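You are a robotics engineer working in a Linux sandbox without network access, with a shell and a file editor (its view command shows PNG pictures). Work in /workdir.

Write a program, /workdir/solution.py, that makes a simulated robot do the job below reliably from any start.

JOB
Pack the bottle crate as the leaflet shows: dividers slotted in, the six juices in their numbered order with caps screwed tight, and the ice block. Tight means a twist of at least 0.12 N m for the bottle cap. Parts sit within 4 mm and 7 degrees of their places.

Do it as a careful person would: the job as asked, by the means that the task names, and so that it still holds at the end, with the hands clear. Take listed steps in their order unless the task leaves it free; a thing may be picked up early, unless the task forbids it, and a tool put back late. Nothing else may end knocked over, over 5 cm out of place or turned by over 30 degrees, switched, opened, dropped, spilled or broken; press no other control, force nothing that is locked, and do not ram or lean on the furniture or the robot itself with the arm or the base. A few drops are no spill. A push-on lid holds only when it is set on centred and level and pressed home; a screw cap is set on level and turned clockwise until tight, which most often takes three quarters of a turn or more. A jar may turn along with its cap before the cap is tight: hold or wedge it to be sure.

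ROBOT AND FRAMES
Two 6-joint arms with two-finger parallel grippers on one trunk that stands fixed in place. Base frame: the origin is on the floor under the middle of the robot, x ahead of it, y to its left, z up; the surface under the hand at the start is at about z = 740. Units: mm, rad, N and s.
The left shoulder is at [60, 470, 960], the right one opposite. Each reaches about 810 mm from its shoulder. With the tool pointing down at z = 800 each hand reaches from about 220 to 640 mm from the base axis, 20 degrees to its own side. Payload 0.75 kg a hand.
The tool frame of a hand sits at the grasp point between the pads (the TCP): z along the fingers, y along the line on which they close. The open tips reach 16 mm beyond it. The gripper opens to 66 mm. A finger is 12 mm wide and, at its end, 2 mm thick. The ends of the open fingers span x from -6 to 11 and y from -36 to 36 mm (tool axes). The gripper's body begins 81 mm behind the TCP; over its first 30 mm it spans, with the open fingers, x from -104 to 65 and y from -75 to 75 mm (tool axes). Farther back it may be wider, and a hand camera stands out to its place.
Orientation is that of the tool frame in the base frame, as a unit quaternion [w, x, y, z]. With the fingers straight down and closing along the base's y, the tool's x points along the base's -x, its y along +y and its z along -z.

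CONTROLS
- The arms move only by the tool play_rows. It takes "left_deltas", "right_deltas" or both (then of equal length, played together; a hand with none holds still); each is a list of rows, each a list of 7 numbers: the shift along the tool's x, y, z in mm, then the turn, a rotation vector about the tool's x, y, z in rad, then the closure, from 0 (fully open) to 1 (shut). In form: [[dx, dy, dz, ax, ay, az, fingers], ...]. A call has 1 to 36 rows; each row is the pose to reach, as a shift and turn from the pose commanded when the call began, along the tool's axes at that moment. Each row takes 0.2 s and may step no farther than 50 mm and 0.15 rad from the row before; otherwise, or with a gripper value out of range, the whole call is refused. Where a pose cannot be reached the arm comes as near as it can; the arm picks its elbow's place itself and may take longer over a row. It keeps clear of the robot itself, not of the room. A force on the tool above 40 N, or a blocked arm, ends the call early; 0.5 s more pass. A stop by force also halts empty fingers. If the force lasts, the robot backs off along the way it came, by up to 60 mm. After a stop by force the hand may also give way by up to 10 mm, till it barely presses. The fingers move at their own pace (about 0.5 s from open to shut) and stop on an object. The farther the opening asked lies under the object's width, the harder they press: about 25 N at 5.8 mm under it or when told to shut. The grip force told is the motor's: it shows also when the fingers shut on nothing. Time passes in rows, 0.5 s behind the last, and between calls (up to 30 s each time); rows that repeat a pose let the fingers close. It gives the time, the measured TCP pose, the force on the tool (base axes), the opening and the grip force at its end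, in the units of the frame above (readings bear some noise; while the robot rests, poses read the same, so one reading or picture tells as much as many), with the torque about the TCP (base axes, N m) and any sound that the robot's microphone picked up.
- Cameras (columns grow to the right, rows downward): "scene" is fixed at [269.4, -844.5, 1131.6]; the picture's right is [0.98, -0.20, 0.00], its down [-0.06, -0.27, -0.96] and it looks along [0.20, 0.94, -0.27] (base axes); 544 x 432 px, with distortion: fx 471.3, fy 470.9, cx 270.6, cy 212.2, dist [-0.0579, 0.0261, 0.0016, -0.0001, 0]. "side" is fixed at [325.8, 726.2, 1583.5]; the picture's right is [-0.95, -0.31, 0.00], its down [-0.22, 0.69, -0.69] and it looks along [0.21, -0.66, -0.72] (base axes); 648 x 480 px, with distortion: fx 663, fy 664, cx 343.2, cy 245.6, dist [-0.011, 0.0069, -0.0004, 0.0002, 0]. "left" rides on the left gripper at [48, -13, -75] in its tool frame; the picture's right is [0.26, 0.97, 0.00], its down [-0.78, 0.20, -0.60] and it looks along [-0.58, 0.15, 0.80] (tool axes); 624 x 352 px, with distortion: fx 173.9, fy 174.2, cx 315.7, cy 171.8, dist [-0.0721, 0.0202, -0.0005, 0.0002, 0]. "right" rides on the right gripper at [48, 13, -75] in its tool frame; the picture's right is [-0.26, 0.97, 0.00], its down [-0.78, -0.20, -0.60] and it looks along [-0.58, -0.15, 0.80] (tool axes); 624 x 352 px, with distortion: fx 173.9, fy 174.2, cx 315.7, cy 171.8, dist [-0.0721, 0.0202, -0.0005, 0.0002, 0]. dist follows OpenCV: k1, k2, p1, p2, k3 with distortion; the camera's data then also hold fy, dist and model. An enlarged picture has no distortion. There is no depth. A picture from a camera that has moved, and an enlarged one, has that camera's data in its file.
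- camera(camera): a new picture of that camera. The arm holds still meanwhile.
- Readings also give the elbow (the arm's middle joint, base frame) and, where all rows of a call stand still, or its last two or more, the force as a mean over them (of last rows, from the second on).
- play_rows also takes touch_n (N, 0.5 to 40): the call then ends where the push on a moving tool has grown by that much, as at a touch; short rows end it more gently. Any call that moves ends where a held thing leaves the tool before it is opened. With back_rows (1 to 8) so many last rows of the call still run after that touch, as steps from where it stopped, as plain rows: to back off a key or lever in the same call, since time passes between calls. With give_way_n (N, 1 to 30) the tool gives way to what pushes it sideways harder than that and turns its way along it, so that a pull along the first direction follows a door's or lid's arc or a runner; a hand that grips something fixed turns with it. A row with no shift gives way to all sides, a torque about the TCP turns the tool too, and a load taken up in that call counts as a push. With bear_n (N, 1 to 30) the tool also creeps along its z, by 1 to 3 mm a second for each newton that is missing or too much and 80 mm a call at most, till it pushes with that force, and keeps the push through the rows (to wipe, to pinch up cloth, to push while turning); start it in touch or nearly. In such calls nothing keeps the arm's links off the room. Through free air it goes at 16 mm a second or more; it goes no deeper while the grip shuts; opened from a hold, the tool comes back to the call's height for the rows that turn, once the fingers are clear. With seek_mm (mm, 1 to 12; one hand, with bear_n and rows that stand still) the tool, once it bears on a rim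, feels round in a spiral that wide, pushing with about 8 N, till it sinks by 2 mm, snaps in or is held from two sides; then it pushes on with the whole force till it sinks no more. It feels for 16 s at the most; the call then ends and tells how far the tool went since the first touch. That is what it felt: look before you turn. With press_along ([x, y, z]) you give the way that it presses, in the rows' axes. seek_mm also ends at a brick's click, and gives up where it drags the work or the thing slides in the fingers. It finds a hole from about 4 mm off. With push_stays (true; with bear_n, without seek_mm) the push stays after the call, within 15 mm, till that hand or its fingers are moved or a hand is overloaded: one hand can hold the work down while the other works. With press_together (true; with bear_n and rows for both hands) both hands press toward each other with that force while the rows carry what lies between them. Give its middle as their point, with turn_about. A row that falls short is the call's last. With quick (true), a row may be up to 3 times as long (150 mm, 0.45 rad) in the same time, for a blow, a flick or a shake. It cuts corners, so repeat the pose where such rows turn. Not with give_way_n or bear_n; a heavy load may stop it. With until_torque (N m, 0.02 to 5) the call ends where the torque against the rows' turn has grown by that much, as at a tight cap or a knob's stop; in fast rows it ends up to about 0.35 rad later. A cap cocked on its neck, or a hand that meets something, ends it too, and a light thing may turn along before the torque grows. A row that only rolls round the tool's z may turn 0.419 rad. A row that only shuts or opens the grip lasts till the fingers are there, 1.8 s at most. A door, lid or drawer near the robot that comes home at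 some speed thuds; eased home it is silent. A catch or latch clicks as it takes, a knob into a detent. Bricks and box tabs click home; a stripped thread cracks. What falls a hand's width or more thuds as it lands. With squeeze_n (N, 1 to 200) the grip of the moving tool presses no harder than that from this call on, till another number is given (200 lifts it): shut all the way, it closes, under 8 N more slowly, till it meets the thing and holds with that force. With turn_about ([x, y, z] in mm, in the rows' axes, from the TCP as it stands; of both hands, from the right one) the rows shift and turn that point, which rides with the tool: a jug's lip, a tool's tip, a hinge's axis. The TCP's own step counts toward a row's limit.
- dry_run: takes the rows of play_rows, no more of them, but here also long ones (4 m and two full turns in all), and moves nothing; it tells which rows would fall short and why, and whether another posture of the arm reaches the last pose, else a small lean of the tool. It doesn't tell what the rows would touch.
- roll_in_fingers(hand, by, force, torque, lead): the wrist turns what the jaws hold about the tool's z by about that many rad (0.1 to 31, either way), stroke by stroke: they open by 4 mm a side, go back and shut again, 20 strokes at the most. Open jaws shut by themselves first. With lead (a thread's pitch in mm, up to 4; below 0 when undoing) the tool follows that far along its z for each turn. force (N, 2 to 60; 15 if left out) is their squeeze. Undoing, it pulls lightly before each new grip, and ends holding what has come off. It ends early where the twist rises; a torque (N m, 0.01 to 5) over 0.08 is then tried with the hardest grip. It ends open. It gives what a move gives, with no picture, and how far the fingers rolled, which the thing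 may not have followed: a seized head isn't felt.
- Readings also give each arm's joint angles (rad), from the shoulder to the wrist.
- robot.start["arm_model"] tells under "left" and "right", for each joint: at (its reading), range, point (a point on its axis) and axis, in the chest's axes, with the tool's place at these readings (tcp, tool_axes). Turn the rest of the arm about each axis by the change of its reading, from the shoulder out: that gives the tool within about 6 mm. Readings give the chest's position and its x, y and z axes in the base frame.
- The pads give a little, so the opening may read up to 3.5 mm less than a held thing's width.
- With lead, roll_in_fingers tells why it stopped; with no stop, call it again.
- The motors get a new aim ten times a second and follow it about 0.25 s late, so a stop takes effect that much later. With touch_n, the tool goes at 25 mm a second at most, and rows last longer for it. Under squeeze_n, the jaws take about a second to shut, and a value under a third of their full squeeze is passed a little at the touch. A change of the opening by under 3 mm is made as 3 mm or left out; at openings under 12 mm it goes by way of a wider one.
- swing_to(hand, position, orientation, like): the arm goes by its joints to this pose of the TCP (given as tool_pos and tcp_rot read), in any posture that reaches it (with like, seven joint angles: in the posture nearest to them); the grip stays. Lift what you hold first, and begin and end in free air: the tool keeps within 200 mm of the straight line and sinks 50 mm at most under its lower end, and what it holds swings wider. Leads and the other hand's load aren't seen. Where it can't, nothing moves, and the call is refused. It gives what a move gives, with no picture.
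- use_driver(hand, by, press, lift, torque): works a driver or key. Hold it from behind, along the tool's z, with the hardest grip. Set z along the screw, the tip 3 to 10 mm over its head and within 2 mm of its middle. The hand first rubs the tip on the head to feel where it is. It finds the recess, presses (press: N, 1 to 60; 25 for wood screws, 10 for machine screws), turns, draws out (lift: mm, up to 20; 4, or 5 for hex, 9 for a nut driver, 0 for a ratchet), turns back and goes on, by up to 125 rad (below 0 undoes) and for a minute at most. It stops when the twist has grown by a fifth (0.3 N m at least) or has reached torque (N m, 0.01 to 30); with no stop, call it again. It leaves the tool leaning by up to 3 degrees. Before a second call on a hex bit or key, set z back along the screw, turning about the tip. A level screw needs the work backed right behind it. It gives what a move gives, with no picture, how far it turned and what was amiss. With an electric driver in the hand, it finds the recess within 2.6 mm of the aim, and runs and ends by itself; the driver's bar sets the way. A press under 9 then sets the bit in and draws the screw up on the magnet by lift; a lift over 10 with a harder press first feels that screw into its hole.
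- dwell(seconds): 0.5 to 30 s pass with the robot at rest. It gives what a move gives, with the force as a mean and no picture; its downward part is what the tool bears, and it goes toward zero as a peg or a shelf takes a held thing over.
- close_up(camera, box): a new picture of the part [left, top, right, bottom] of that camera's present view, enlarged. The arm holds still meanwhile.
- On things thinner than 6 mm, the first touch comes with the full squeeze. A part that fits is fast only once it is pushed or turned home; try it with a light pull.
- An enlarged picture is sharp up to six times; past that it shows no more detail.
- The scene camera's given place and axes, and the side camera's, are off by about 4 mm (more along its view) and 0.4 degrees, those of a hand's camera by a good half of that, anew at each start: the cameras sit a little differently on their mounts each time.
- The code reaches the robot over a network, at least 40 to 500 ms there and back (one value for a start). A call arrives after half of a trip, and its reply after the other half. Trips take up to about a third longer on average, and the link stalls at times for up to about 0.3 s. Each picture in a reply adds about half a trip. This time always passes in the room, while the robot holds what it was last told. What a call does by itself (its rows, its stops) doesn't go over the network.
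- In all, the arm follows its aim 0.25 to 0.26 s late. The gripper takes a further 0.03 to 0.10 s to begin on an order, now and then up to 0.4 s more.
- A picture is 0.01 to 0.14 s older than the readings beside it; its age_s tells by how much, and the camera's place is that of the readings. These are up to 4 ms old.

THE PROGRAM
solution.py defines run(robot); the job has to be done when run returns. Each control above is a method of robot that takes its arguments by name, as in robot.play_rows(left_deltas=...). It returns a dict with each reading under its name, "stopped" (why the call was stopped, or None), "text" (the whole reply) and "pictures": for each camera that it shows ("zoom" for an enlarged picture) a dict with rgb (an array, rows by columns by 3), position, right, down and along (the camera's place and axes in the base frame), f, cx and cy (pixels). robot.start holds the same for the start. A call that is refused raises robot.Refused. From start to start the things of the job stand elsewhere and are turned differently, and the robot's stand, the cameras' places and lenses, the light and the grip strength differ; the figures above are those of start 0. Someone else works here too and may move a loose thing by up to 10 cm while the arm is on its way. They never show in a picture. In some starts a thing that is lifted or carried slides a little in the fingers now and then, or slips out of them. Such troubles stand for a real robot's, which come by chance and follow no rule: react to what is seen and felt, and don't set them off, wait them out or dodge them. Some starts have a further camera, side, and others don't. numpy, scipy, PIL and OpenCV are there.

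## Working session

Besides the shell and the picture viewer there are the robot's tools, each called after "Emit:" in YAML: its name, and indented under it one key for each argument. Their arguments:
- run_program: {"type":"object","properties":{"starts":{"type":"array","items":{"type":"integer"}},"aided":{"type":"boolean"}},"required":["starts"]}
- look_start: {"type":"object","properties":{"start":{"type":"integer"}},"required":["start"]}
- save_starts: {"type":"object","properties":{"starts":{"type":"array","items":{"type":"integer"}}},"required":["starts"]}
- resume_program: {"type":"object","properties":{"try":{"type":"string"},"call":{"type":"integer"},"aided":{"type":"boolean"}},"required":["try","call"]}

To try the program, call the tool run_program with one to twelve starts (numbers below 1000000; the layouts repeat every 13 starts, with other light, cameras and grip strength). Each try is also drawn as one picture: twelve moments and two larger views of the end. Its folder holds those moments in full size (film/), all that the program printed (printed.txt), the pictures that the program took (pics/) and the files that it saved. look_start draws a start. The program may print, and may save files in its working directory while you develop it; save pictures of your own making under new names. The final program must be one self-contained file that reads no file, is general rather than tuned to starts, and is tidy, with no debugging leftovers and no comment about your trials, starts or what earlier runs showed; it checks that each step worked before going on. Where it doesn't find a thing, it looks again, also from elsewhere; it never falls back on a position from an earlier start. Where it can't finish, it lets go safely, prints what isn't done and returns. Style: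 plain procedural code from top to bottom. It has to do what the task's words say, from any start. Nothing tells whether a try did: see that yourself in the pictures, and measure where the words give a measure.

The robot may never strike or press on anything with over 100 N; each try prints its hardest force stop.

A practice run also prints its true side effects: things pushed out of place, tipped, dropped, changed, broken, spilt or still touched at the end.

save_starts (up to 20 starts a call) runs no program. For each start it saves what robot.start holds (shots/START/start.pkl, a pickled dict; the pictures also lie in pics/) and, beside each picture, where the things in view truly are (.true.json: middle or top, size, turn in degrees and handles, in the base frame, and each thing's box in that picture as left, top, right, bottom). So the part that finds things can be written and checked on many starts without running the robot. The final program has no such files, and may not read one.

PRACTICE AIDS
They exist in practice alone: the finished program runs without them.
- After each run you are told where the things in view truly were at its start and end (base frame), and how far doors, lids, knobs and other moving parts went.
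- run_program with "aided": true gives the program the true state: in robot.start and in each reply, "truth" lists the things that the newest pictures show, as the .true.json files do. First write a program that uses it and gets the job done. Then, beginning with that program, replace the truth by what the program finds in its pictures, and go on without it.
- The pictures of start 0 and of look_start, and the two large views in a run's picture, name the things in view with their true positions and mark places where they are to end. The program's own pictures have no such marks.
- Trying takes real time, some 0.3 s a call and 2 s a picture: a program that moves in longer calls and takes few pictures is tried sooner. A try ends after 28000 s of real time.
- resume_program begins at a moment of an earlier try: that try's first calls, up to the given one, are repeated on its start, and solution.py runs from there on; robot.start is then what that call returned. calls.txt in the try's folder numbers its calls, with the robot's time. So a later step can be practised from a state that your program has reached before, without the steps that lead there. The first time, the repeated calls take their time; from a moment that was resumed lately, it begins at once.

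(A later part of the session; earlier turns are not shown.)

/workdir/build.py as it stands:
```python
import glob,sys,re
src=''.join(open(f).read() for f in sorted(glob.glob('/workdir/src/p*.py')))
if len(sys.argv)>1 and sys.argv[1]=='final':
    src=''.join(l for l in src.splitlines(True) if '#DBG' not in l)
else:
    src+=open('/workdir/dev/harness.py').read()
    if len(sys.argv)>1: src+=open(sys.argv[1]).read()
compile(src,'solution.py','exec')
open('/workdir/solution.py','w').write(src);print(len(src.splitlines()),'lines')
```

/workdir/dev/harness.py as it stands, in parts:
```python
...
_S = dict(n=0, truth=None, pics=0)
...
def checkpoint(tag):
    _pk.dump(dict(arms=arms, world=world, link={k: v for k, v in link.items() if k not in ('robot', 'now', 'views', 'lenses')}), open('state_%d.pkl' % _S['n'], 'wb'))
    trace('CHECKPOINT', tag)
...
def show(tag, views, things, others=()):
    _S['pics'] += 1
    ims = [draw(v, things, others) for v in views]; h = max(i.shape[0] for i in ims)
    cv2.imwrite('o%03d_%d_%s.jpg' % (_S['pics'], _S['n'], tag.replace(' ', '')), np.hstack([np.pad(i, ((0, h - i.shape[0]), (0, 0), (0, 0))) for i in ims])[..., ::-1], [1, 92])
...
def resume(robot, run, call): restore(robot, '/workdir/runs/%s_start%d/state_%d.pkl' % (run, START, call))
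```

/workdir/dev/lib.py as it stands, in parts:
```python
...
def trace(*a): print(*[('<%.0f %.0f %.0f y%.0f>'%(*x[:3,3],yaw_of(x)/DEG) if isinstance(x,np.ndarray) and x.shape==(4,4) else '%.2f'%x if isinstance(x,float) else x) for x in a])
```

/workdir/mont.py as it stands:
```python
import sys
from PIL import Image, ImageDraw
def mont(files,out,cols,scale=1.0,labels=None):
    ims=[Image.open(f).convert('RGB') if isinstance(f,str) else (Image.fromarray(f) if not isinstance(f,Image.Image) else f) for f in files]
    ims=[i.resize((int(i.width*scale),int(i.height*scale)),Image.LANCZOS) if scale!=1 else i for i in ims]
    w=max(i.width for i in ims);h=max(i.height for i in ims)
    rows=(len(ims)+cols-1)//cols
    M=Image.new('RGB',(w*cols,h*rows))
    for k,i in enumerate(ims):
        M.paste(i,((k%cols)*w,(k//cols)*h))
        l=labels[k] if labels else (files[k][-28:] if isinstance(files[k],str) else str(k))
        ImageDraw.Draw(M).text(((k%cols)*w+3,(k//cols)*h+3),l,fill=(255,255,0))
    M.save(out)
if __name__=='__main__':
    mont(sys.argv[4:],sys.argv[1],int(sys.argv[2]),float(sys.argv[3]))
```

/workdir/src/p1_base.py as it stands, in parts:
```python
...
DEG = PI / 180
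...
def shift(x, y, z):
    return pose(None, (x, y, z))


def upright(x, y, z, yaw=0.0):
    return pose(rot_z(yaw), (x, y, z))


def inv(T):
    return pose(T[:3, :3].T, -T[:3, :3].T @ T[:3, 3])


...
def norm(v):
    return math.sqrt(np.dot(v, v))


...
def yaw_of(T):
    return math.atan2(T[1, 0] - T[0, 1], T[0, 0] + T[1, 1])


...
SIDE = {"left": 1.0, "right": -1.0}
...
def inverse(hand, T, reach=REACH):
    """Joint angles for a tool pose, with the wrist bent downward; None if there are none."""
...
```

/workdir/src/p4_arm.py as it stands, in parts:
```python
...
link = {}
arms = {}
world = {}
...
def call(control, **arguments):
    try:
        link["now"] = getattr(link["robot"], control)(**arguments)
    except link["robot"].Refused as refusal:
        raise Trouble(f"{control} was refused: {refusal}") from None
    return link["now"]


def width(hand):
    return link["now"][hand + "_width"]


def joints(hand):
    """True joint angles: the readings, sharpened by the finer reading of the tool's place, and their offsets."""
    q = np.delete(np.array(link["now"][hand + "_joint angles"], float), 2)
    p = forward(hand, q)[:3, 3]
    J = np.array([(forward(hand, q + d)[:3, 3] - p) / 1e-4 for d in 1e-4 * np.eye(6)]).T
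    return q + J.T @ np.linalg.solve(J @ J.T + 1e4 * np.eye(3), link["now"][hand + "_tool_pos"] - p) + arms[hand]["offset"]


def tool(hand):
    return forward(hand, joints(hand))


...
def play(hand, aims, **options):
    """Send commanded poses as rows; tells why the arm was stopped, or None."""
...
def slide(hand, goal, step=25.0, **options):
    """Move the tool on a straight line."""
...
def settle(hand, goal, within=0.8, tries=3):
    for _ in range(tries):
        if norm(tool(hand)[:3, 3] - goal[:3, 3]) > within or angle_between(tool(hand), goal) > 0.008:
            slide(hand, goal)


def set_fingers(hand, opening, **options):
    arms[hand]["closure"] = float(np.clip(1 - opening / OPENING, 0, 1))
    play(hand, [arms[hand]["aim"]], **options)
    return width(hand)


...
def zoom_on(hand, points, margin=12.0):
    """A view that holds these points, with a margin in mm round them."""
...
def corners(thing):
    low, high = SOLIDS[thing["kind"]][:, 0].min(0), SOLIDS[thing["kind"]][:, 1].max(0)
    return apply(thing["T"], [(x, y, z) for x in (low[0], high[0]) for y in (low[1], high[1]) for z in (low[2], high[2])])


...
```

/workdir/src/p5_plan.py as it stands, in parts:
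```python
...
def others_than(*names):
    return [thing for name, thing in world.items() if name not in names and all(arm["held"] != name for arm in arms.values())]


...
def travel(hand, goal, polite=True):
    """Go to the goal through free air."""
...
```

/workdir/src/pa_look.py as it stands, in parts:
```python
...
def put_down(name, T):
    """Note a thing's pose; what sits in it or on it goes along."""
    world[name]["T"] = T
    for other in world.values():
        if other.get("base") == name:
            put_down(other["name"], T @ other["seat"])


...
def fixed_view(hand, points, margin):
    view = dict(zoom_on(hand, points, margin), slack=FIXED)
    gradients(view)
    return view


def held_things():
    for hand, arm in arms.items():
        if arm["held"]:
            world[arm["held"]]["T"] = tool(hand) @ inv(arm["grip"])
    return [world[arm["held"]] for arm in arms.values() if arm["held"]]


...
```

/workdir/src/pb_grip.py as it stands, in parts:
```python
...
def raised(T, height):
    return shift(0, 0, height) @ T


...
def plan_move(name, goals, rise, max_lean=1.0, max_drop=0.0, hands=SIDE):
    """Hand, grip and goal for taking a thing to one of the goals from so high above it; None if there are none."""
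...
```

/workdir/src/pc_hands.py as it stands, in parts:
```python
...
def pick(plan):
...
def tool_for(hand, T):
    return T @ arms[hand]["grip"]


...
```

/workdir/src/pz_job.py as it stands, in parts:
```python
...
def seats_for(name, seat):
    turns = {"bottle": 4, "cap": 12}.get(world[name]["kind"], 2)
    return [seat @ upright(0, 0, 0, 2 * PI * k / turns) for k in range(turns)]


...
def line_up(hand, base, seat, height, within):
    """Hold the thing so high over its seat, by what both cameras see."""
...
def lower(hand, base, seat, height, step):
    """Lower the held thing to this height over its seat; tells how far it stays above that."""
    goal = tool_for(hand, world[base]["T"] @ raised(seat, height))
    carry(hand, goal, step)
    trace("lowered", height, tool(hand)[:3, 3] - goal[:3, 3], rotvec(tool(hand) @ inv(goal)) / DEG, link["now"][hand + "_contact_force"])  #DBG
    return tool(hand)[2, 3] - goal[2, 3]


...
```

```bash
cd /workdir && grep -v "refind crate" runs/014_start0/out.txt | grep -v "held bottle" | cut -c1-170 | head -70; ls runs/014_start0/*seated*
```

```text
#292 t443 c1 plan bottle 4 left lean 12.00 cost 0.44 drop 0.00 <335.7 19.2 746.5 y9.8 t0.1>
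#294 t447 c1 refind bottle 4 <624.1 304.8 741.7 y84.7 t1.1> 0.71 240 moved [-0.2 -1.1  1.7] TRUE [623.0, 304.0, 804.0] y-6.0 t0 err [-0.1  0.8  1.7] 0.7
#297 t452 c1 at grip bottle 4 [-0.5  0.1 -0.2] [ 0.2 -0.1 -0. ]
#298 t453 c1 shut bottle 4 26.40 25.10
#303 t462 c2 line up bottle 4 [-1.9  2.2  5.3] [ 1.   0.  -1.2]
#308 t466 c3 line up bottle 4 [-0.3 -0.   0.8] [0.1 0.1 0.3]
#309 t469 c3 lowered 68 [0.5 0.5 1. ] [ 0.1 -0.1  0.1] [0.6, -0.9, 0.4]
#311 t469 c3 line up bottle 4 [ 1.6 -0.2 -0.1] [-0.3 -0.3  0.3]
#315 t472 c4 line up bottle 4 [-0.2  0.7 -0.1] [0.3 0.1 0.1]
#316 t475 c4 lowered 46 [ 0.   0.3 -0. ] [ 0.4  0.  -0.3] [0.4, -1.4, 1.0]
#317 t477 c4 lowered 15 [-0.1  0.2  0.4] [ 0.2  0.1 -0.3] [0.5, -0.4, 1.7]
#318 t478 c4 lowered -1.50 [ 0.8 -1.1  3.8] [-0.2 -0.  -0.1] [0.4, 0.0, 4.9]
#322 t483 c4 seated bottle 4 [ 1.5 -3.2  3.9] [-2.3 -0.6  0.9] 0.80 218 [0.1 0.2 0.5] TRUE [336.0, 16.0, 810.0] y-81.0 t0 err [0.9 1.3 3.8] 1.8
#322 t483 c4 CHECKPOINT bottle
#322 t483 c5 plan bottle 5 left lean 12.00 cost 0.62 drop 0.00 <345.7 -36.6 745.8 y10.1 t0.3>
#324 t486 c5 refind bottle 5 <302.7 249.6 738.5 y4.0 t0.9> 0.74 263 moved [-0.2  0.2 -1.5] TRUE [303.0, 249.0, 804.0] y-87.0 t0 err [ 0.4 -0.  -1.6] 1.0
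#328 t491 c5 at grip bottle 5 [-1.1  0.3 -0.9] [-0.1 -0.1  0.3]
#329 t493 c5 shut bottle 5 26.80 25.10
#335 t507 c6 line up bottle 5 [0.3 1.  2.7] [-0.4 -0.6 -3. ]
#340 t511 c7 line up bottle 5 [-0.5  1.4 -0.3] [ 0.5 -0.1 -1.1]
#341 t514 c7 lowered 68 [-0.7 -0.7 -0.3] [ 0.   0.3 -0.2] [4.8, -10.7, -1.2]
#342 t514 c7 line up bottle 5 [-2.4 -1.9 -3.9] [ 0.8  1.1 -2.3]
#346 t518 c8 line up bottle 5 [ 0.7  0.1 -3.6] [ 0.1 -0.3  0.9]
#350 t521 c9 line up bottle 5 [-1.   1.2 -0.1] [ 0.1  0.1 -0.4]
#353 t524 c9 line up bottle 5 [ 0.1  0.1 -0.3] [0.1 0.1 0.9]
#354 t527 c9 lowered 46 [-0.3  0.1  0.8] [ 0.4 -0.   0. ] [0.1, -0.9, 0.2]
#355 t528 c9 lowered 15 [-0.7 -0.9  0.8] [ 0.1  0.2 -0.1] [1.2, -1.1, 0.3]
#356 t530 c9 lowered -1.50 [-0.2 -0.4  0.8] [ 0.1  0.2 -0. ] [0.1, -1.1, 0.1]
#360 t534 c10 seated bottle 5 [-1.9  2.1 -4.6] [ 2.4  1.6 -2.3] 0.67 191 [0.3 0.2 0.8] TRUE [344.0, -38.0, 810.0] y-77.0 t0 err [ 1.4  0.3 -5. ] -5.5
#360 t534 c10 CHECKPOINT bottle
#360 t534 c10 plan bottle 6 left lean 35.00 cost 1.40 drop 0.00 <355.1 -92.3 746.1 y99.9 t0.1>
#362 t538 c10 refind bottle 6 <551.7 287.1 740.2 y76.7 t0.8> 0.72 266 moved [-1.7 -0.9  0.1] TRUE [552.0, 287.0, 804.0] y-13.0 t0 err [ 0.4 -0.4  0.2] -0.3
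#366 t543 c10 at grip bottle 6 [-1.6  0.7 -1. ] [-0.2  0.1  0.2]
#367 t544 c10 shut bottle 6 26.40 24.90
#372 t552 c11 line up bottle 6 [-0.1  2.6 11.9] [-1.2  1.7 -0.3]
#377 t556 c12 line up bottle 6 [-1.1 -0.  -0.3] [-0.3 -0.  -1.4]
#378 t560 c12 lowered 68 [ 0.7  1.2 -0.9] [ 0.3 -0.1 -0.3] [0.0, -1.1, 0.9]
#380 t560 c13 line up bottle 6 [ 1.4  0.3 -1.7] [-1.1  0.2  0.7]
#385 t564 c14 line up bottle 6 [ 0.8 -1.2 -1.7] [ 0.  -0.2  0.5]
#386 t567 c14 lowered 46 [-0.8  0.3 -1.3] [ 0.3  0.2 -0.1] [1.3, -1.9, 0.1]
#387 t568 c14 lowered 15 [ 0.5  0.5 -0.6] [0.3 0.2 0.1] [1.4, -0.7, 0.3]
#388 t570 c14 lowered -1.50 [ 0.9 -0.3  4.7] [-0.2 -0.1  0. ] [0.0, -1.1, 3.3]
#392 t575 c14 seated bottle 6 [-2.6 -0.7  1.3] [-0.2  2.2  2.5] 0.67 157 [0.3 0.6 0.6] TRUE [355.0, -93.0, 810.0] y11.0 t0 err [0.3 0.2 0.5] 0.2
#392 t575 c14 CHECKPOINT bottle
#392 t575 c14 END
runs/014_start0/o011_322_seated.jpg
runs/014_start0/o026_360_seated.jpg
runs/014_start0/o037_392_seated.jpg
```

View /workdir/runs/014_start0/film.png

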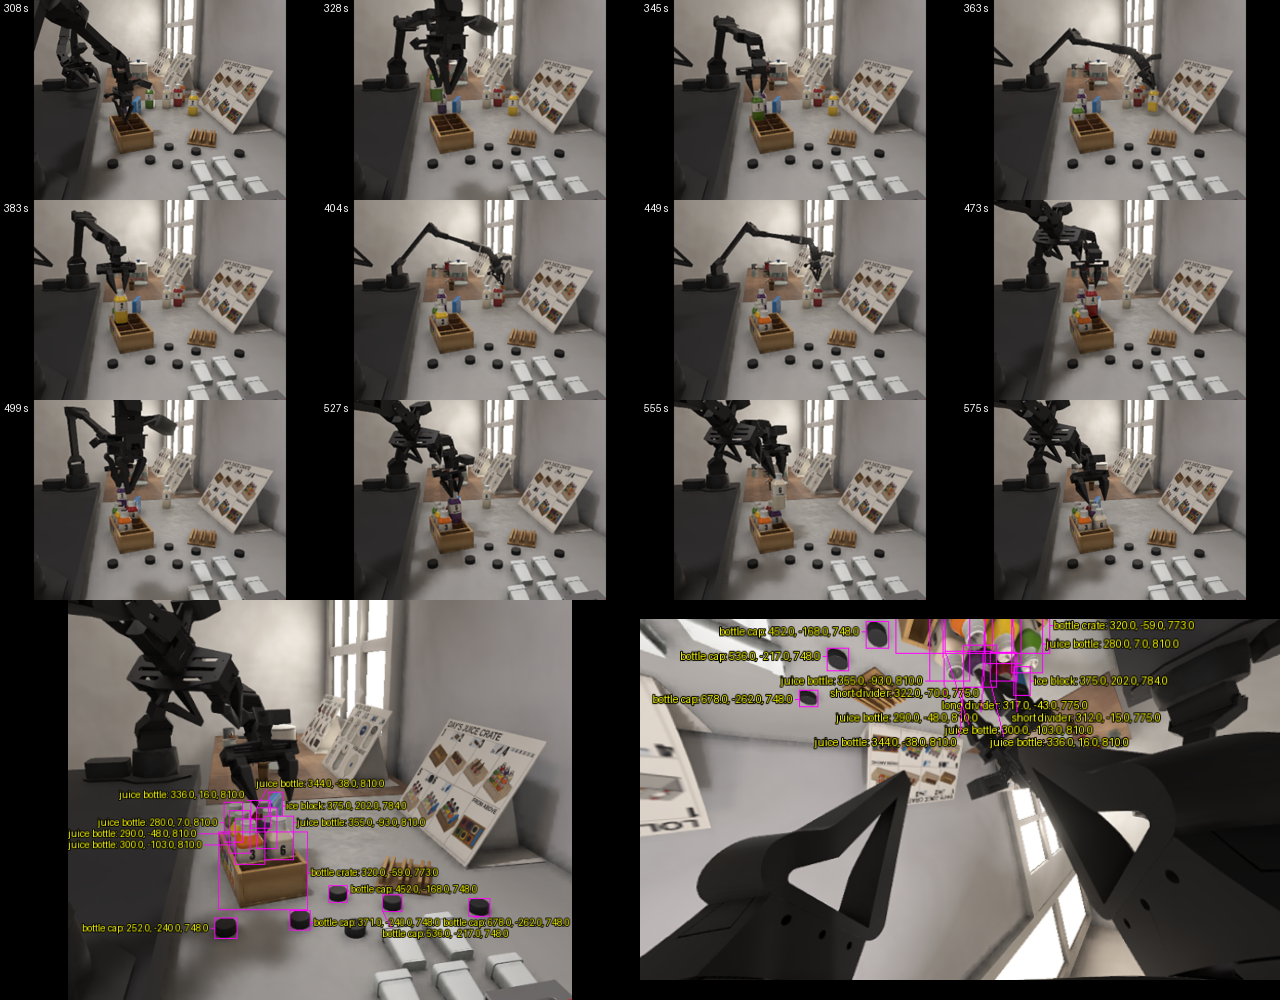

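```bash
cd /workdir && cat > dev/t3.py <<'E'
def dev_run(robot):
    resume(robot,'014',392)
    for n,cap in ((3,'cap 1'),):
        base=f"bottle {n}"
        plan = plan_move(cap, seats_for(cap, world[base]["T"] @ shift(0,0,120)), 35, max_lean=0.01)
        hand=plan['hand']; seat=inv(world[base]["T"]) @ plan["goal"]
        pick(plan)
        travel(hand, tool_for(hand, raised(plan["goal"], 35)))
        seat=line_up(hand, base, seat, 25, 0.8)
        checkpoint('hover')
        for h in (12,8,5,2,-1,-4,-7,-10):
            lower(hand,base,seat,h,4); trace('cap z',(inv(world[base]["T"])@held_things()[0]["T"])[:3,3])
        checkpoint('on')
        show('on',[fixed_view(h,corners(held_things()[0]),25) for h in SIDE],held_things()+[world[base]],others_than())
        r=call('roll_in_fingers',hand=hand,by=12.0,force=25,torque=0.2,lead=3.0)
        trace(r['text'])
        trace('cap z',(inv(world[base]["T"])@held_things()[0]["T"]))
        show('on',[fixed_view(h,corners(held_things()[0]),25) for h in SIDE],held_things()+[world[base]],others_than())
        checkpoint('rolled')
E
python3 build.py dev/t3.py
```

```text
1873 lines
```

Emit:
resume_program:
  try: "014_start0"
  call: 392
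  aided: true

```text
start 0: the program ran to its end; ended at 671 s after 43 calls; force stops 0; side effects: day cap1 is still touched; picture: runs/015_start0/film.png
truly, at the start (base frame, mm): bottle crate middle [534.0, 115.0, 773.0], turned -81.0 degrees; long divider middle [673.0, -109.0, 775.0], turned -97.0 degrees; short divider middle [601.0, -100.0, 775.0], turned -97.0 degrees; short divider middle [637.0, -104.0, 775.0], turned -97.0 degrees; ice block middle [375.0, 202.0, 784.0], turned 69.0 degrees; juice bottle middle [460.0, 304.0, 804.0], turned -113.0 degrees; juice bottle middle [659.0, 149.0, 804.0], turned -120.0 degrees; juice bottle middle [662.0, 376.0, 804.0], turned 92.0 degrees; juice bottle middle [623.0, 304.0, 804.0], turned -6.0 degrees; juice bottle middle [303.0, 249.0, 804.0], turned -87.0 degrees; juice bottle middle [552.0, 287.0, 804.0], turned -13.0 degrees; bottle cap middle [452.0, -168.0, 748.0], turned -1.0 degrees; bottle cap middle [372.0, -19.0, 748.0], turned 37.0 degrees; bottle cap middle [361.0, 62.0, 748.0], turned 12.0 degrees; bottle cap middle [678.0, -262.0, 748.0], turned -79.0 degrees; bottle cap middle [536.0, -217.0, 748.0], turned 158.0 degrees
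truly, at the end (base frame, mm): bottle crate middle [320.0, -58.0, 773.0], turned -80.0 degrees; long divider middle [318.0, -43.0, 775.0], turned -80.0 degrees; short divider middle [322.0, -70.0, 775.0], turned -170.0 degrees; short divider middle [313.0, -15.0, 775.0], turned -171.0 degrees; ice block middle [375.0, 202.0, 784.0], turned 69.0 degrees; juice bottle middle [280.0, 7.0, 810.0], turned -171.0 degrees; juice bottle middle [291.0, -48.0, 810.0], turned -170.0 degrees; juice bottle middle [299.0, -101.0, 810.0], turned -1.0 degrees; juice bottle middle [337.0, 16.0, 810.0], turned -81.0 degrees; juice bottle middle [344.0, -38.0, 810.0], turned -77.0 degrees; juice bottle middle [355.0, -93.0, 810.0], turned 11.0 degrees; bottle cap middle [452.0, -168.0, 748.0], turned -1.0 degrees; bottle cap middle [299.0, -101.0, 870.0], turned 74.0 degrees; bottle cap middle [252.0, -240.0, 748.0], turned 103.0 degrees; bottle cap middle [678.0, -262.0, 748.0], turned -79.0 degrees; bottle cap middle [536.0, -217.0, 748.0], turned 158.0 degrees
```

```bash
cd /workdir && cat runs/015_start0/out.txt | cut -c1-600 | head -70; ls runs/015_start0/*.jpg | tr '\n' ' '; cat runs/015_start0/printed.txt | tail -5; cd runs/015_start0; python3 ../../mont.py ../../m.png 1 0.8 $(ls *heldcap*.jpg | tail -1) $(ls *_on.jpg)
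```

```text
#392 t575 c1 plan cap 1 right lean 0.00 cost 0.17 drop 0.00 <300.8 -100.9 864.9 y7.7 t0.6>
#394 t578 c1 refind cap 1 <370.0 -239.1 741.3 y-3.0 t0.7> 0.91 108 moved [-0.4 -0.2  1.3] TRUE [371.0, -240.0, 748.0] y31.0 t0 err [-1.1  0.8  1.3] -34.0
#397 t582 c1 at grip cap 1 [-0.  -0.3 -0.7] [ 0.  -0.2  0.1]
#398 t584 c1 shut cap 1 32.00 24.40
#403 t598 c1 refind bottle 3 <297.9 -104.2 750.7 y-80.9 t0.9> 0.65 156 moved [-1.8 -2.9  5.8] TRUE [300.0, -103.0, 810.0] y10.0 t0 err [-1.4 -0.5  4.7] -0.9
#404 t598 c2 held cap 1 0.57 170 [0.1 0.1 0.2] [0.5 0.5 8.6] [0.6261191964149475] 2 in hand [-0.3 -0.1  0.1] [ 1.2 -0.3  0.1] TRUE [301.0, -101.0, 908.0] y41.0 t1 err [-0.5  0.3  0.2] -33.6
#404 t598 c2 line up cap 1 [0.8 1.6 6.1] [ 0.4 -1.8 -0. ]
#408 t602 c2 refind bottle 3 <297.3 -104.1 753.8 y-84.6 t0.8> 0.75 124 moved [-0.2  0.4  4.3] TRUE [300.0, -103.0, 810.0] y10.0 t0 err [-1.9 -0.8  7.8] -4.6
#409 t602 c3 held cap 1 0.53 165 [0.2 0.1 0.3] [0.8 0.9 8.6] [0.6785095930099487] 2 in hand [ 3.3  2.1 -3.7] [ 4.  -0.4 -7. ] TRUE [301.0, -103.0, 903.0] y42.0 t2 err [-2.8 -1.4  4.4] -27.5
#409 t602 c3 line up cap 1 [-1.5 -1.1  1.5] [-2.8 -3.3  0. ]
#413 t606 c3 refind bottle 3 <297.2 -103.4 750.4 y-81.3 t1.0> 0.81 124 moved [ 0.3  0.2 -2.2] TRUE [300.0, -103.0, 810.0] y10.0 t0 err [-1.8  0.1  4.3] -1.3
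#414 t606 c3 held cap 1 0.80 167 [0.1 0.1 0.3] [0.8 0.6 8.6] [0.70387202501297] 2 in hand [-3.2 -1.4  3.9] [-4.2  0.8 -3.6] TRUE [303.0, -102.0, 902.0] y42.0 t6 err [-0.8  0.4  0.5] -23.8
#414 t606 c3 line up cap 1 [ 2.1 -0.   1.7] [ 3.5  2.4 -0. ]
#418 t610 c3 refind bottle 3 <298.8 -102.4 749.0 y-75.9 t0.3> 0.80 143 moved [2.  1.4 1.1] TRUE [300.0, -103.0, 810.0] y10.0 t0 err [-0.8  0.6  3. ] 4.1
#419 t610 c4 held cap 1 0.92 164 [0.1 0.1 0.2] [0.5 0.5 8.6] [0.7285136580467224] 2 in hand [-0.1  0.  -0.1] [-0.   0.5  0. ] TRUE [301.0, -103.0, 900.0] y42.0 t3 err [-0.4  0.3  0.3] -23.7
#419 t610 c4 line up cap 1 [ 0.4 -0.4 -0.1] [-0.9  1.3 -0. ]
#422 t614 c4 CHECKPOINT hover
#423 t615 c4 lowered 12 [0.3 0.4 0.8] [0.2 0.1 0.1] [-0.2, 0.6, 2.2]
#423 t615 c4 cap z [ -0.3   0.6 132.8]
#424 t616 c4 lowered 8 [ 0.5 -0.5  1.4] [ 0.1 -0.1  0.2] [0.8, 0.8, 1.5]
#424 t616 c4 cap z [  0.7   0.6 129.4]
#425 t618 c4 lowered 5 [0.4 0.  1.5] [ 0.1 -0.2  0. ] [0.9, 0.8, 2.4]
#425 t618 c4 cap z [  0.1   0.7 126.5]
#426 t619 c4 lowered 2 [0.3 0.3 1.5] [ 0.  -0.1  0. ] [0.8, 1.1, 1.6]
#426 t619 c4 cap z [ -0.2   0.6 123.5]
#427 t620 c4 lowered -1 [0.2 0.2 1.8] [-0.  -0.1  0. ] [-0.4, 0.3, 3.0]
#427 t620 c4 cap z [ -0.1   0.4 120.8]
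#428 t621 c4 lowered -4 [0.5 0.1 3.1] [ 0.1 -0.2 -0. ] [0.0, -0.3, 6.3]
#428 t621 c4 cap z [  0.1   0.8 119.1]
#429 t622 c4 lowered -7 [1.2 1.2 6.2] [ 0.4 -0.4 -0. ] [-1.4, -0.2, 12.5]
#429 t622 c4 cap z [ -0.9   1.8 119.2]
#430 t623 c4 lowered -10 [1.9 2.7 9.1] [ 1.1 -0.7 -0.1] [0.7, 0.7, 16.0]
#430 t623 c4 cap z [ -2.4   3.  119.1]
#430 t623 c4 CHECKPOINT on
#433 t623 c4 STOPPED roll_in_fingers the grip shut on nothing
#433 t670 c4 t: 670.3
left_tool_pos: [369.6, 63.0, 1010.5]
left_tcp_rot: [0.274, 0.723, 0.477, -0.417]
left_contact_force: [-0.7, 0.6, -0.3]
left_mean force: [-0.26, 0.11, -0.02]
left_moment: [-0.01, -0.01, 0.01]
left_width: 66.0
left_grip_force: 0.1
left_joint angles: [0.581, 0.394, 0.0, 1.529, 1.114, 1.25, -1.798]
left_elbow: [202.1, 377.1, 1214.1]
right_tool_pos: [310.9, -100.4, 893.5]
right_tcp_rot: [-0.002, 0.714, -0.7, 0.009]
right_contact_force: [-1.0, -1.4, 1.2]
right_mean force: [-0.72, -1.55, 0.89]
right_moment: [0.02, 0.0, -0.01]
right_width: 0.0
right_grip_force: 18.8
right_joint angles: [0.983, 0.4, 0.0, 1.583, -0.021, 1.159, -0.6]
right_elbow: [155.1, -327.0, 1212.9]
chest position: [0.0, -0.0, 960.1]
chest axes: [[1.0, 0.0, 0.0], [0.0, 1.0, 0.0], [0.0, 0.0, 1.0]]
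fingers rolled: 5.76
strokes: 3
stopped: the grip shut on nothing
#433 t670 c4 cap z <0.1 8.2 128.0 y124.6 t1.6>
#435 t670 c4 CHECKPOINT rolled
#435 t670 c4 END
runs/015_start0/o001_394_refindcap1.jpg runs/015_start0/o002_403_refindbottle3.jpg runs/015_start0/o003_404_heldcap1.jpg runs/015_start0/o004_408_refindbottle3.jpg runs/015_start0/o005_409_heldcap1.jpg runs/015_start0/o006_413_refindbottle3.jpg runs/015_start0/o007_414_heldcap1.jpg runs/015_start0/o008_418_refindbottle3.jpg runs/015_start0/o009_419_heldcap1.jpg runs/015_start0/o010_432_on.jpg runs/015_start0/o011_435_on.jpg 
```

View /workdir/m.png

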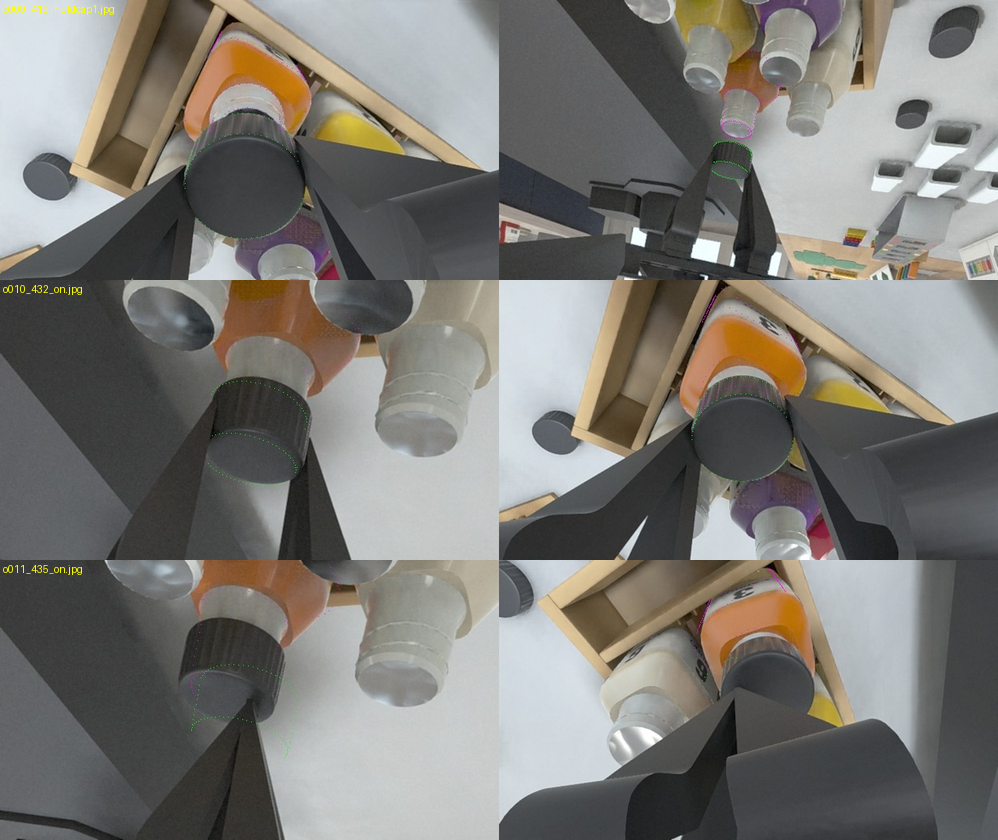

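```bash
cd /workdir && cat > dev/t3.py <<'E'
def dev_run(robot):
    resume(robot,'015',422)
    hand='right';base='bottle 3'
    put_down(base,upright(299.5,-102.5,746.5,10*DEG))
    held=held_things()[0]
    seat=upright(0,0,120,yaw_of(inv(world[base]["T"])@held["T"]))
    turn=joints(hand)[5]+2.7
    trace('q',joints(hand),turn)
    for k in range(3):
        seat=seat@upright(0,0,0,turn/3); lower(hand,base,seat,25,8)
    settle(hand,tool_for(hand,world[base]["T"]@raised(seat,25)),0.5)
    def rep(tag):
        zoom_on(hand,corners(held_things()[0]),30)
        L=_S['truth'];L=L['things'] if isinstance(L,dict) else L
        near=[(t['name'][:4],t['centre'],t['yaw'],t['tilt']) for t in L if norm(np.array(t['centre'][:2])-(299,-102))<10]
        n=link['now']
        trace(tag,'q5 %.3f lag %.4f'%(joints(hand)[5],inverse(hand,arms[hand]['aim'],np.inf)[5]-n[hand+'_joint angles'][6]),n[hand+'_moment'],n[hand+'_contact_force'],'capz %.1f'%(held_things()[0]['T'][2,3]-746),width(hand),near)
    rep('hover')
    for h in (10,3,0,-3,-5): lower(hand,base,seat,h,4); rep(h)
    checkpoint('on')
    for k in range(18):
        play(hand,[arms[hand]['aim']@upright(0,0,0.05*i,0.1*i) for i in (1,2,3,3,3)])
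        rep('turn')
        if abs(link['now'][hand+'_moment'][2])>0.3: break
    checkpoint('turned')
E
python3 build.py dev/t3.py
```

```text
1879 lines
```

Emit:
resume_program:
  try: "015_start0"
  call: 422
  aided: true

```text
start 0: the program ran to its end; ended at 668 s after 53 calls; force stops 0; side effects: day cap1 is still touched; picture: runs/016_start0/film.png
truly, at the start (base frame, mm): bottle crate middle [534.0, 115.0, 773.0], turned -81.0 degrees; long divider middle [673.0, -109.0, 775.0], turned -97.0 degrees; short divider middle [601.0, -100.0, 775.0], turned -97.0 degrees; short divider middle [637.0, -104.0, 775.0], turned -97.0 degrees; ice block middle [375.0, 202.0, 784.0], turned 69.0 degrees; juice bottle middle [460.0, 304.0, 804.0], turned -113.0 degrees; juice bottle middle [659.0, 149.0, 804.0], turned -120.0 degrees; juice bottle middle [662.0, 376.0, 804.0], turned 92.0 degrees; juice bottle middle [623.0, 304.0, 804.0], turned -6.0 degrees; juice bottle middle [303.0, 249.0, 804.0], turned -87.0 degrees; juice bottle middle [552.0, 287.0, 804.0], turned -13.0 degrees; bottle cap middle [452.0, -168.0, 748.0], turned -1.0 degrees; bottle cap middle [372.0, -19.0, 748.0], turned 37.0 degrees; bottle cap middle [361.0, 62.0, 748.0], turned 12.0 degrees; bottle cap middle [678.0, -262.0, 748.0], turned -79.0 degrees; bottle cap middle [536.0, -217.0, 748.0], turned 158.0 degrees
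truly, at the end (base frame, mm): bottle crate middle [320.0, -58.0, 773.0], turned -80.0 degrees; long divider middle [318.0, -43.0, 775.0], turned -80.0 degrees; short divider middle [322.0, -70.0, 775.0], turned -170.0 degrees; short divider middle [313.0, -15.0, 775.0], turned -171.0 degrees; ice block middle [375.0, 202.0, 784.0], turned 69.0 degrees; juice bottle middle [280.0, 7.0, 810.0], turned -171.0 degrees; juice bottle middle [290.0, -48.0, 810.0], turned -170.0 degrees; juice bottle middle [301.0, -103.0, 810.0], turned 7.0 degrees; juice bottle middle [336.0, 16.0, 810.0], turned -81.0 degrees; juice bottle middle [344.0, -38.0, 810.0], turned -77.0 degrees; juice bottle middle [355.0, -93.0, 810.0], turned 11.0 degrees; bottle cap middle [452.0, -168.0, 748.0], turned -1.0 degrees; bottle cap middle [301.0, -103.0, 870.0], turned -113.0 degrees; bottle cap middle [252.0, -240.0, 748.0], turned 103.0 degrees; bottle cap middle [678.0, -262.0, 748.0], turned -79.0 degrees; bottle cap middle [536.0, -217.0, 748.0], turned 158.0 degrees
```

```bash
cd /workdir && cat runs/016_start0/out.txt | grep -v lowered | cut -c1-260 | head -70
```

```text
#422 t614 c0 q [ 1.   0.4  1.6  0.   1.2 -0. ] 2.69
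#429 t625 c1 hover q5 -2.658 lag 0.0064 [0.06, -0.14, 0.03] [0.1, -0.3, -2.5] capz 145.8 32.00 [('juic', [300.0, -103.0, 810.0], 10.0, 0), ('bott', [301.0, -103.0, 899.0], -164.0, 1)]
#431 t627 c1 10 q5 -2.658 lag 0.0075 [-0.16, 0.07, 0.03] [0.5, 0.9, 3.1] capz 131.4 32.00 [('juic', [300.0, -103.0, 810.0], 10.0, 0), ('bott', [300.0, -103.0, 885.0], -164.0, 1)]
#433 t628 c1 3 q5 -2.654 lag 0.0040 [-0.11, 0.14, -0.02] [-0.3, 1.0, 2.3] capz 124.4 32.00 [('juic', [300.0, -103.0, 810.0], 10.0, 0), ('bott', [301.0, -103.0, 878.0], -164.0, 2)]
#435 t629 c1 0 q5 -2.654 lag 0.0042 [0.06, 0.0, -0.02] [-2.9, -4.3, -0.1] capz 121.2 32.00 [('juic', [300.0, -103.0, 810.0], 10.0, 0), ('bott', [300.0, -103.0, 875.0], -164.0, 1)]
#437 t631 c1 -3 q5 -2.653 lag 0.0034 [-0.15, 0.19, 0.01] [0.9, 1.0, 5.0] capz 119.9 32.00 [('juic', [301.0, -103.0, 810.0], 10.0, 1), ('bott', [301.0, -103.0, 873.0], -164.0, 1)]
#439 t632 c1 -5 q5 -2.651 lag 0.0016 [0.1, -0.07, 0.05] [-0.1, -1.9, 8.3] capz 119.5 32.00 [('juic', [302.0, -103.0, 810.0], 10.0, 1), ('bott', [302.0, -103.0, 873.0], -164.0, 1)]
#439 t632 c1 CHECKPOINT on
#441 t634 c1 turn q5 -2.354 lag 0.0046 [-0.15, 0.06, 0.01] [0.0, -1.2, 8.5] capz 119.3 32.00 [('juic', [302.0, -103.0, 810.0], 9.0, 0), ('bott', [302.0, -103.0, 873.0], 179.0, 0)]
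#443 t636 c1 turn q5 -2.059 lag 0.0096 [-0.01, -0.11, 0.06] [-1.3, -2.2, 7.2] capz 119.2 32.00 [('juic', [302.0, -103.0, 810.0], 9.0, 0), ('bott', [302.0, -104.0, 873.0], 162.0, 0)]
#445 t638 c1 turn q5 -1.757 lag 0.0076 [-0.1, -0.01, 0.05] [-1.4, -3.3, 8.0] capz 119.0 32.00 [('juic', [302.0, -103.0, 810.0], 9.0, 0), ('bott', [302.0, -104.0, 873.0], 145.0, 0)]
#447 t640 c1 turn q5 -1.457 lag 0.0076 [-0.24, 0.15, 0.05] [-0.2, -1.7, 8.8] capz 118.8 32.00 [('juic', [302.0, -104.0, 810.0], 9.0, 0), ('bott', [302.0, -104.0, 872.0], 127.0, 1)]
#449 t642 c1 turn q5 -1.157 lag 0.0077 [-0.1, 0.07, 0.07] [-1.4, -2.6, 7.1] capz 118.7 32.00 [('juic', [301.0, -104.0, 810.0], 8.0, 1), ('bott', [301.0, -104.0, 872.0], 110.0, 1)]
#451 t644 c1 turn q5 -0.864 lag 0.0147 [-0.1, 0.12, 0.07] [-1.2, -1.8, 6.5] capz 118.8 32.00 [('juic', [301.0, -104.0, 810.0], 8.0, 1), ('bott', [301.0, -104.0, 872.0], 93.0, 1)]
#453 t646 c1 turn q5 -0.560 lag 0.0107 [-0.06, 0.09, 0.06] [-0.3, -1.7, 6.4] capz 118.6 32.00 [('juic', [301.0, -104.0, 810.0], 8.0, 1), ('bott', [300.0, -104.0, 872.0], 76.0, 1)]
#455 t648 c1 turn q5 -0.265 lag 0.0157 [0.01, 0.03, 0.02] [0.0, -0.9, 7.0] capz 118.5 32.00 [('juic', [301.0, -104.0, 810.0], 8.0, 1), ('bott', [300.0, -104.0, 872.0], 59.0, 1)]
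#457 t650 c1 turn q5 0.042 lag 0.0087 [-0.05, 0.08, 0.03] [0.6, -0.2, 7.1] capz 118.3 32.00 [('juic', [301.0, -104.0, 810.0], 8.0, 1), ('bott', [300.0, -104.0, 872.0], 42.0, 1)]
#459 t652 c1 turn q5 0.341 lag 0.0097 [-0.06, 0.11, 0.03] [1.3, -0.3, 7.9] capz 118.2 32.00 [('juic', [301.0, -104.0, 810.0], 8.0, 1), ('bott', [300.0, -104.0, 872.0], 24.0, 1)]
#461 t654 c1 turn q5 0.641 lag 0.0097 [-0.2, 0.14, -0.01] [0.1, 0.6, 8.1] capz 118.0 32.00 [('juic', [301.0, -104.0, 810.0], 7.0, 1), ('bott', [300.0, -104.0, 872.0], 7.0, 1)]
#463 t656 c1 turn q5 0.941 lag 0.0097 [-0.03, 0.01, 0.03] [0.8, -1.6, 7.8] capz 117.7 32.00 [('juic', [301.0, -104.0, 810.0], 7.0, 0), ('bott', [301.0, -104.0, 871.0], -10.0, 0)]
#465 t658 c1 turn q5 1.236 lag 0.0148 [-0.11, 0.09, 0.0] [1.1, -1.1, 7.2] capz 117.4 32.00 [('juic', [301.0, -104.0, 810.0], 7.0, 0), ('bott', [301.0, -104.0, 871.0], -27.0, 0)]
#467 t660 c1 turn q5 1.538 lag 0.0128 [-0.24, 0.15, 0.04] [0.8, -1.4, 9.3] capz 117.1 32.00 [('juic', [301.0, -104.0, 810.0], 7.0, 0), ('bott', [301.0, -104.0, 871.0], -44.0, 0)]
#469 t662 c1 turn q5 1.843 lag 0.0078 [-0.33, 0.2, 0.01] [0.1, 0.3, 8.5] capz 117.0 32.00 [('juic', [301.0, -104.0, 810.0], 7.0, 0), ('bott', [301.0, -104.0, 871.0], -62.0, 0)]
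#471 t664 c1 turn q5 2.140 lag 0.0108 [-0.17, 0.19, 0.01] [0.0, -1.5, 8.6] capz 116.8 32.00 [('juic', [301.0, -103.0, 810.0], 7.0, 0), ('bott', [301.0, -103.0, 871.0], -79.0, 0)]
#473 t666 c1 turn q5 2.437 lag 0.0138 [0.12, 0.06, 0.07] [-1.8, -3.4, 5.6] capz 116.7 32.00 [('juic', [301.0, -103.0, 810.0], 7.0, 0), ('bott', [301.0, -103.0, 871.0], -96.0, 0)]
#475 t668 c1 turn q5 2.735 lag 0.0158 [-0.18, 0.19, 0.02] [0.5, -0.4, 8.3] capz 116.6 32.00 [('juic', [301.0, -103.0, 810.0], 7.0, 0), ('bott', [301.0, -103.0, 870.0], -113.0, 0)]
#475 t668 c1 CHECKPOINT turned
#475 t668 c1 END
```

```bash
cd /workdir && cat > dev/t3.py <<'E'
def dev_run(robot):
    resume(robot,'016',475)
    hand='right';base='bottle 3'
    def rep(tag):
        zoom_on(hand,corners(held_things()[0]),30)
        L=_S['truth'];L=L['things'] if isinstance(L,dict) else L
        near=[(t['name'][:4],t['centre'],t['yaw'],t['tilt']) for t in L if norm(np.array(t['centre'][:2])-(299,-102))<10 or 'crate' in t['name']]
        n=link['now']
        trace(tag,'q5 %.3f lag %.4f'%(joints(hand)[5],inverse(hand,arms[hand]['aim'],np.inf)[5]-n[hand+'_joint angles'][6]),n[hand+'_moment'],n[hand+'_contact_force'],'capz %.1f'%(held_things()[0]['T'][2,3]-746),width(hand),near)
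    slide(hand,tool(hand)); rep('relaxed')
    T=tool(hand)
    set_fingers(hand,42); rep('open')
    play(hand,[arms[hand]['aim']@upright(0,0,0,-0.4*i) for i in range(1,9)]); rep('back')
    settle(hand,T@upright(0,0,0,-3.2),0.5)
    set_fingers(hand,0); rep('shut')
    checkpoint('regrip')
    for k in range(30):
        play(hand,[arms[hand]['aim']@upright(0,0,0.0,0.03*i) for i in (1,2,3,3,3)])
        rep('turn')
        if abs(link['now'][hand+'_moment'][2])>0.45: break
    checkpoint('turned')
E
python3 build.py dev/t3.py
```

```text
1875 lines
```

Emit:
resume_program:
  try: "016_start0"
  call: 475
  aided: true

```text
start 0: the program ran to its end; ended at 743 s after 71 calls; force stops 0; side effects: day cap1 is still touched; picture: runs/017_start0/film.png
truly, at the start (base frame, mm): bottle crate middle [534.0, 115.0, 773.0], turned -81.0 degrees; long divider middle [673.0, -109.0, 775.0], turned -97.0 degrees; short divider middle [601.0, -100.0, 775.0], turned -97.0 degrees; short divider middle [637.0, -104.0, 775.0], turned -97.0 degrees; ice block middle [375.0, 202.0, 784.0], turned 69.0 degrees; juice bottle middle [460.0, 304.0, 804.0], turned -113.0 degrees; juice bottle middle [659.0, 149.0, 804.0], turned -120.0 degrees; juice bottle middle [662.0, 376.0, 804.0], turned 92.0 degrees; juice bottle middle [623.0, 304.0, 804.0], turned -6.0 degrees; juice bottle middle [303.0, 249.0, 804.0], turned -87.0 degrees; juice bottle middle [552.0, 287.0, 804.0], turned -13.0 degrees; bottle cap middle [452.0, -168.0, 748.0], turned -1.0 degrees; bottle cap middle [372.0, -19.0, 748.0], turned 37.0 degrees; bottle cap middle [361.0, 62.0, 748.0], turned 12.0 degrees; bottle cap middle [678.0, -262.0, 748.0], turned -79.0 degrees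; bottle cap middle [536.0, -217.0, 748.0], turned 158.0 degrees
truly, at the end (base frame, mm): bottle crate middle [321.0, -58.0, 773.0], turned -80.0 degrees; long divider middle [319.0, -42.0, 775.0], turned -80.0 degrees; short divider middle [323.0, -69.0, 775.0], turned -170.0 degrees; short divider middle [313.0, -14.0, 775.0], turned -171.0 degrees; ice block middle [375.0, 202.0, 784.0], turned 69.0 degrees; juice bottle middle [281.0, 8.0, 810.0], turned -171.0 degrees; juice bottle middle [291.0, -47.0, 810.0], turned -170.0 degrees; juice bottle middle [300.0, -102.0, 814.0], turned -8.0 degrees; juice bottle middle [337.0, 17.0, 810.0], turned -81.0 degrees; juice bottle middle [345.0, -38.0, 810.0], turned -77.0 degrees; juice bottle middle [356.0, -93.0, 810.0], turned 11.0 degrees; bottle cap middle [452.0, -168.0, 748.0], turned -1.0 degrees; bottle cap middle [299.0, -102.0, 873.0], turned 95.0 degrees; bottle cap middle [252.0, -240.0, 748.0], turned 103.0 degrees; bottle cap middle [678.0, -262.0, 748.0], turned -79.0 degrees; bottle cap middle [536.0, -217.0, 748.0], turned 158.0 degrees
```

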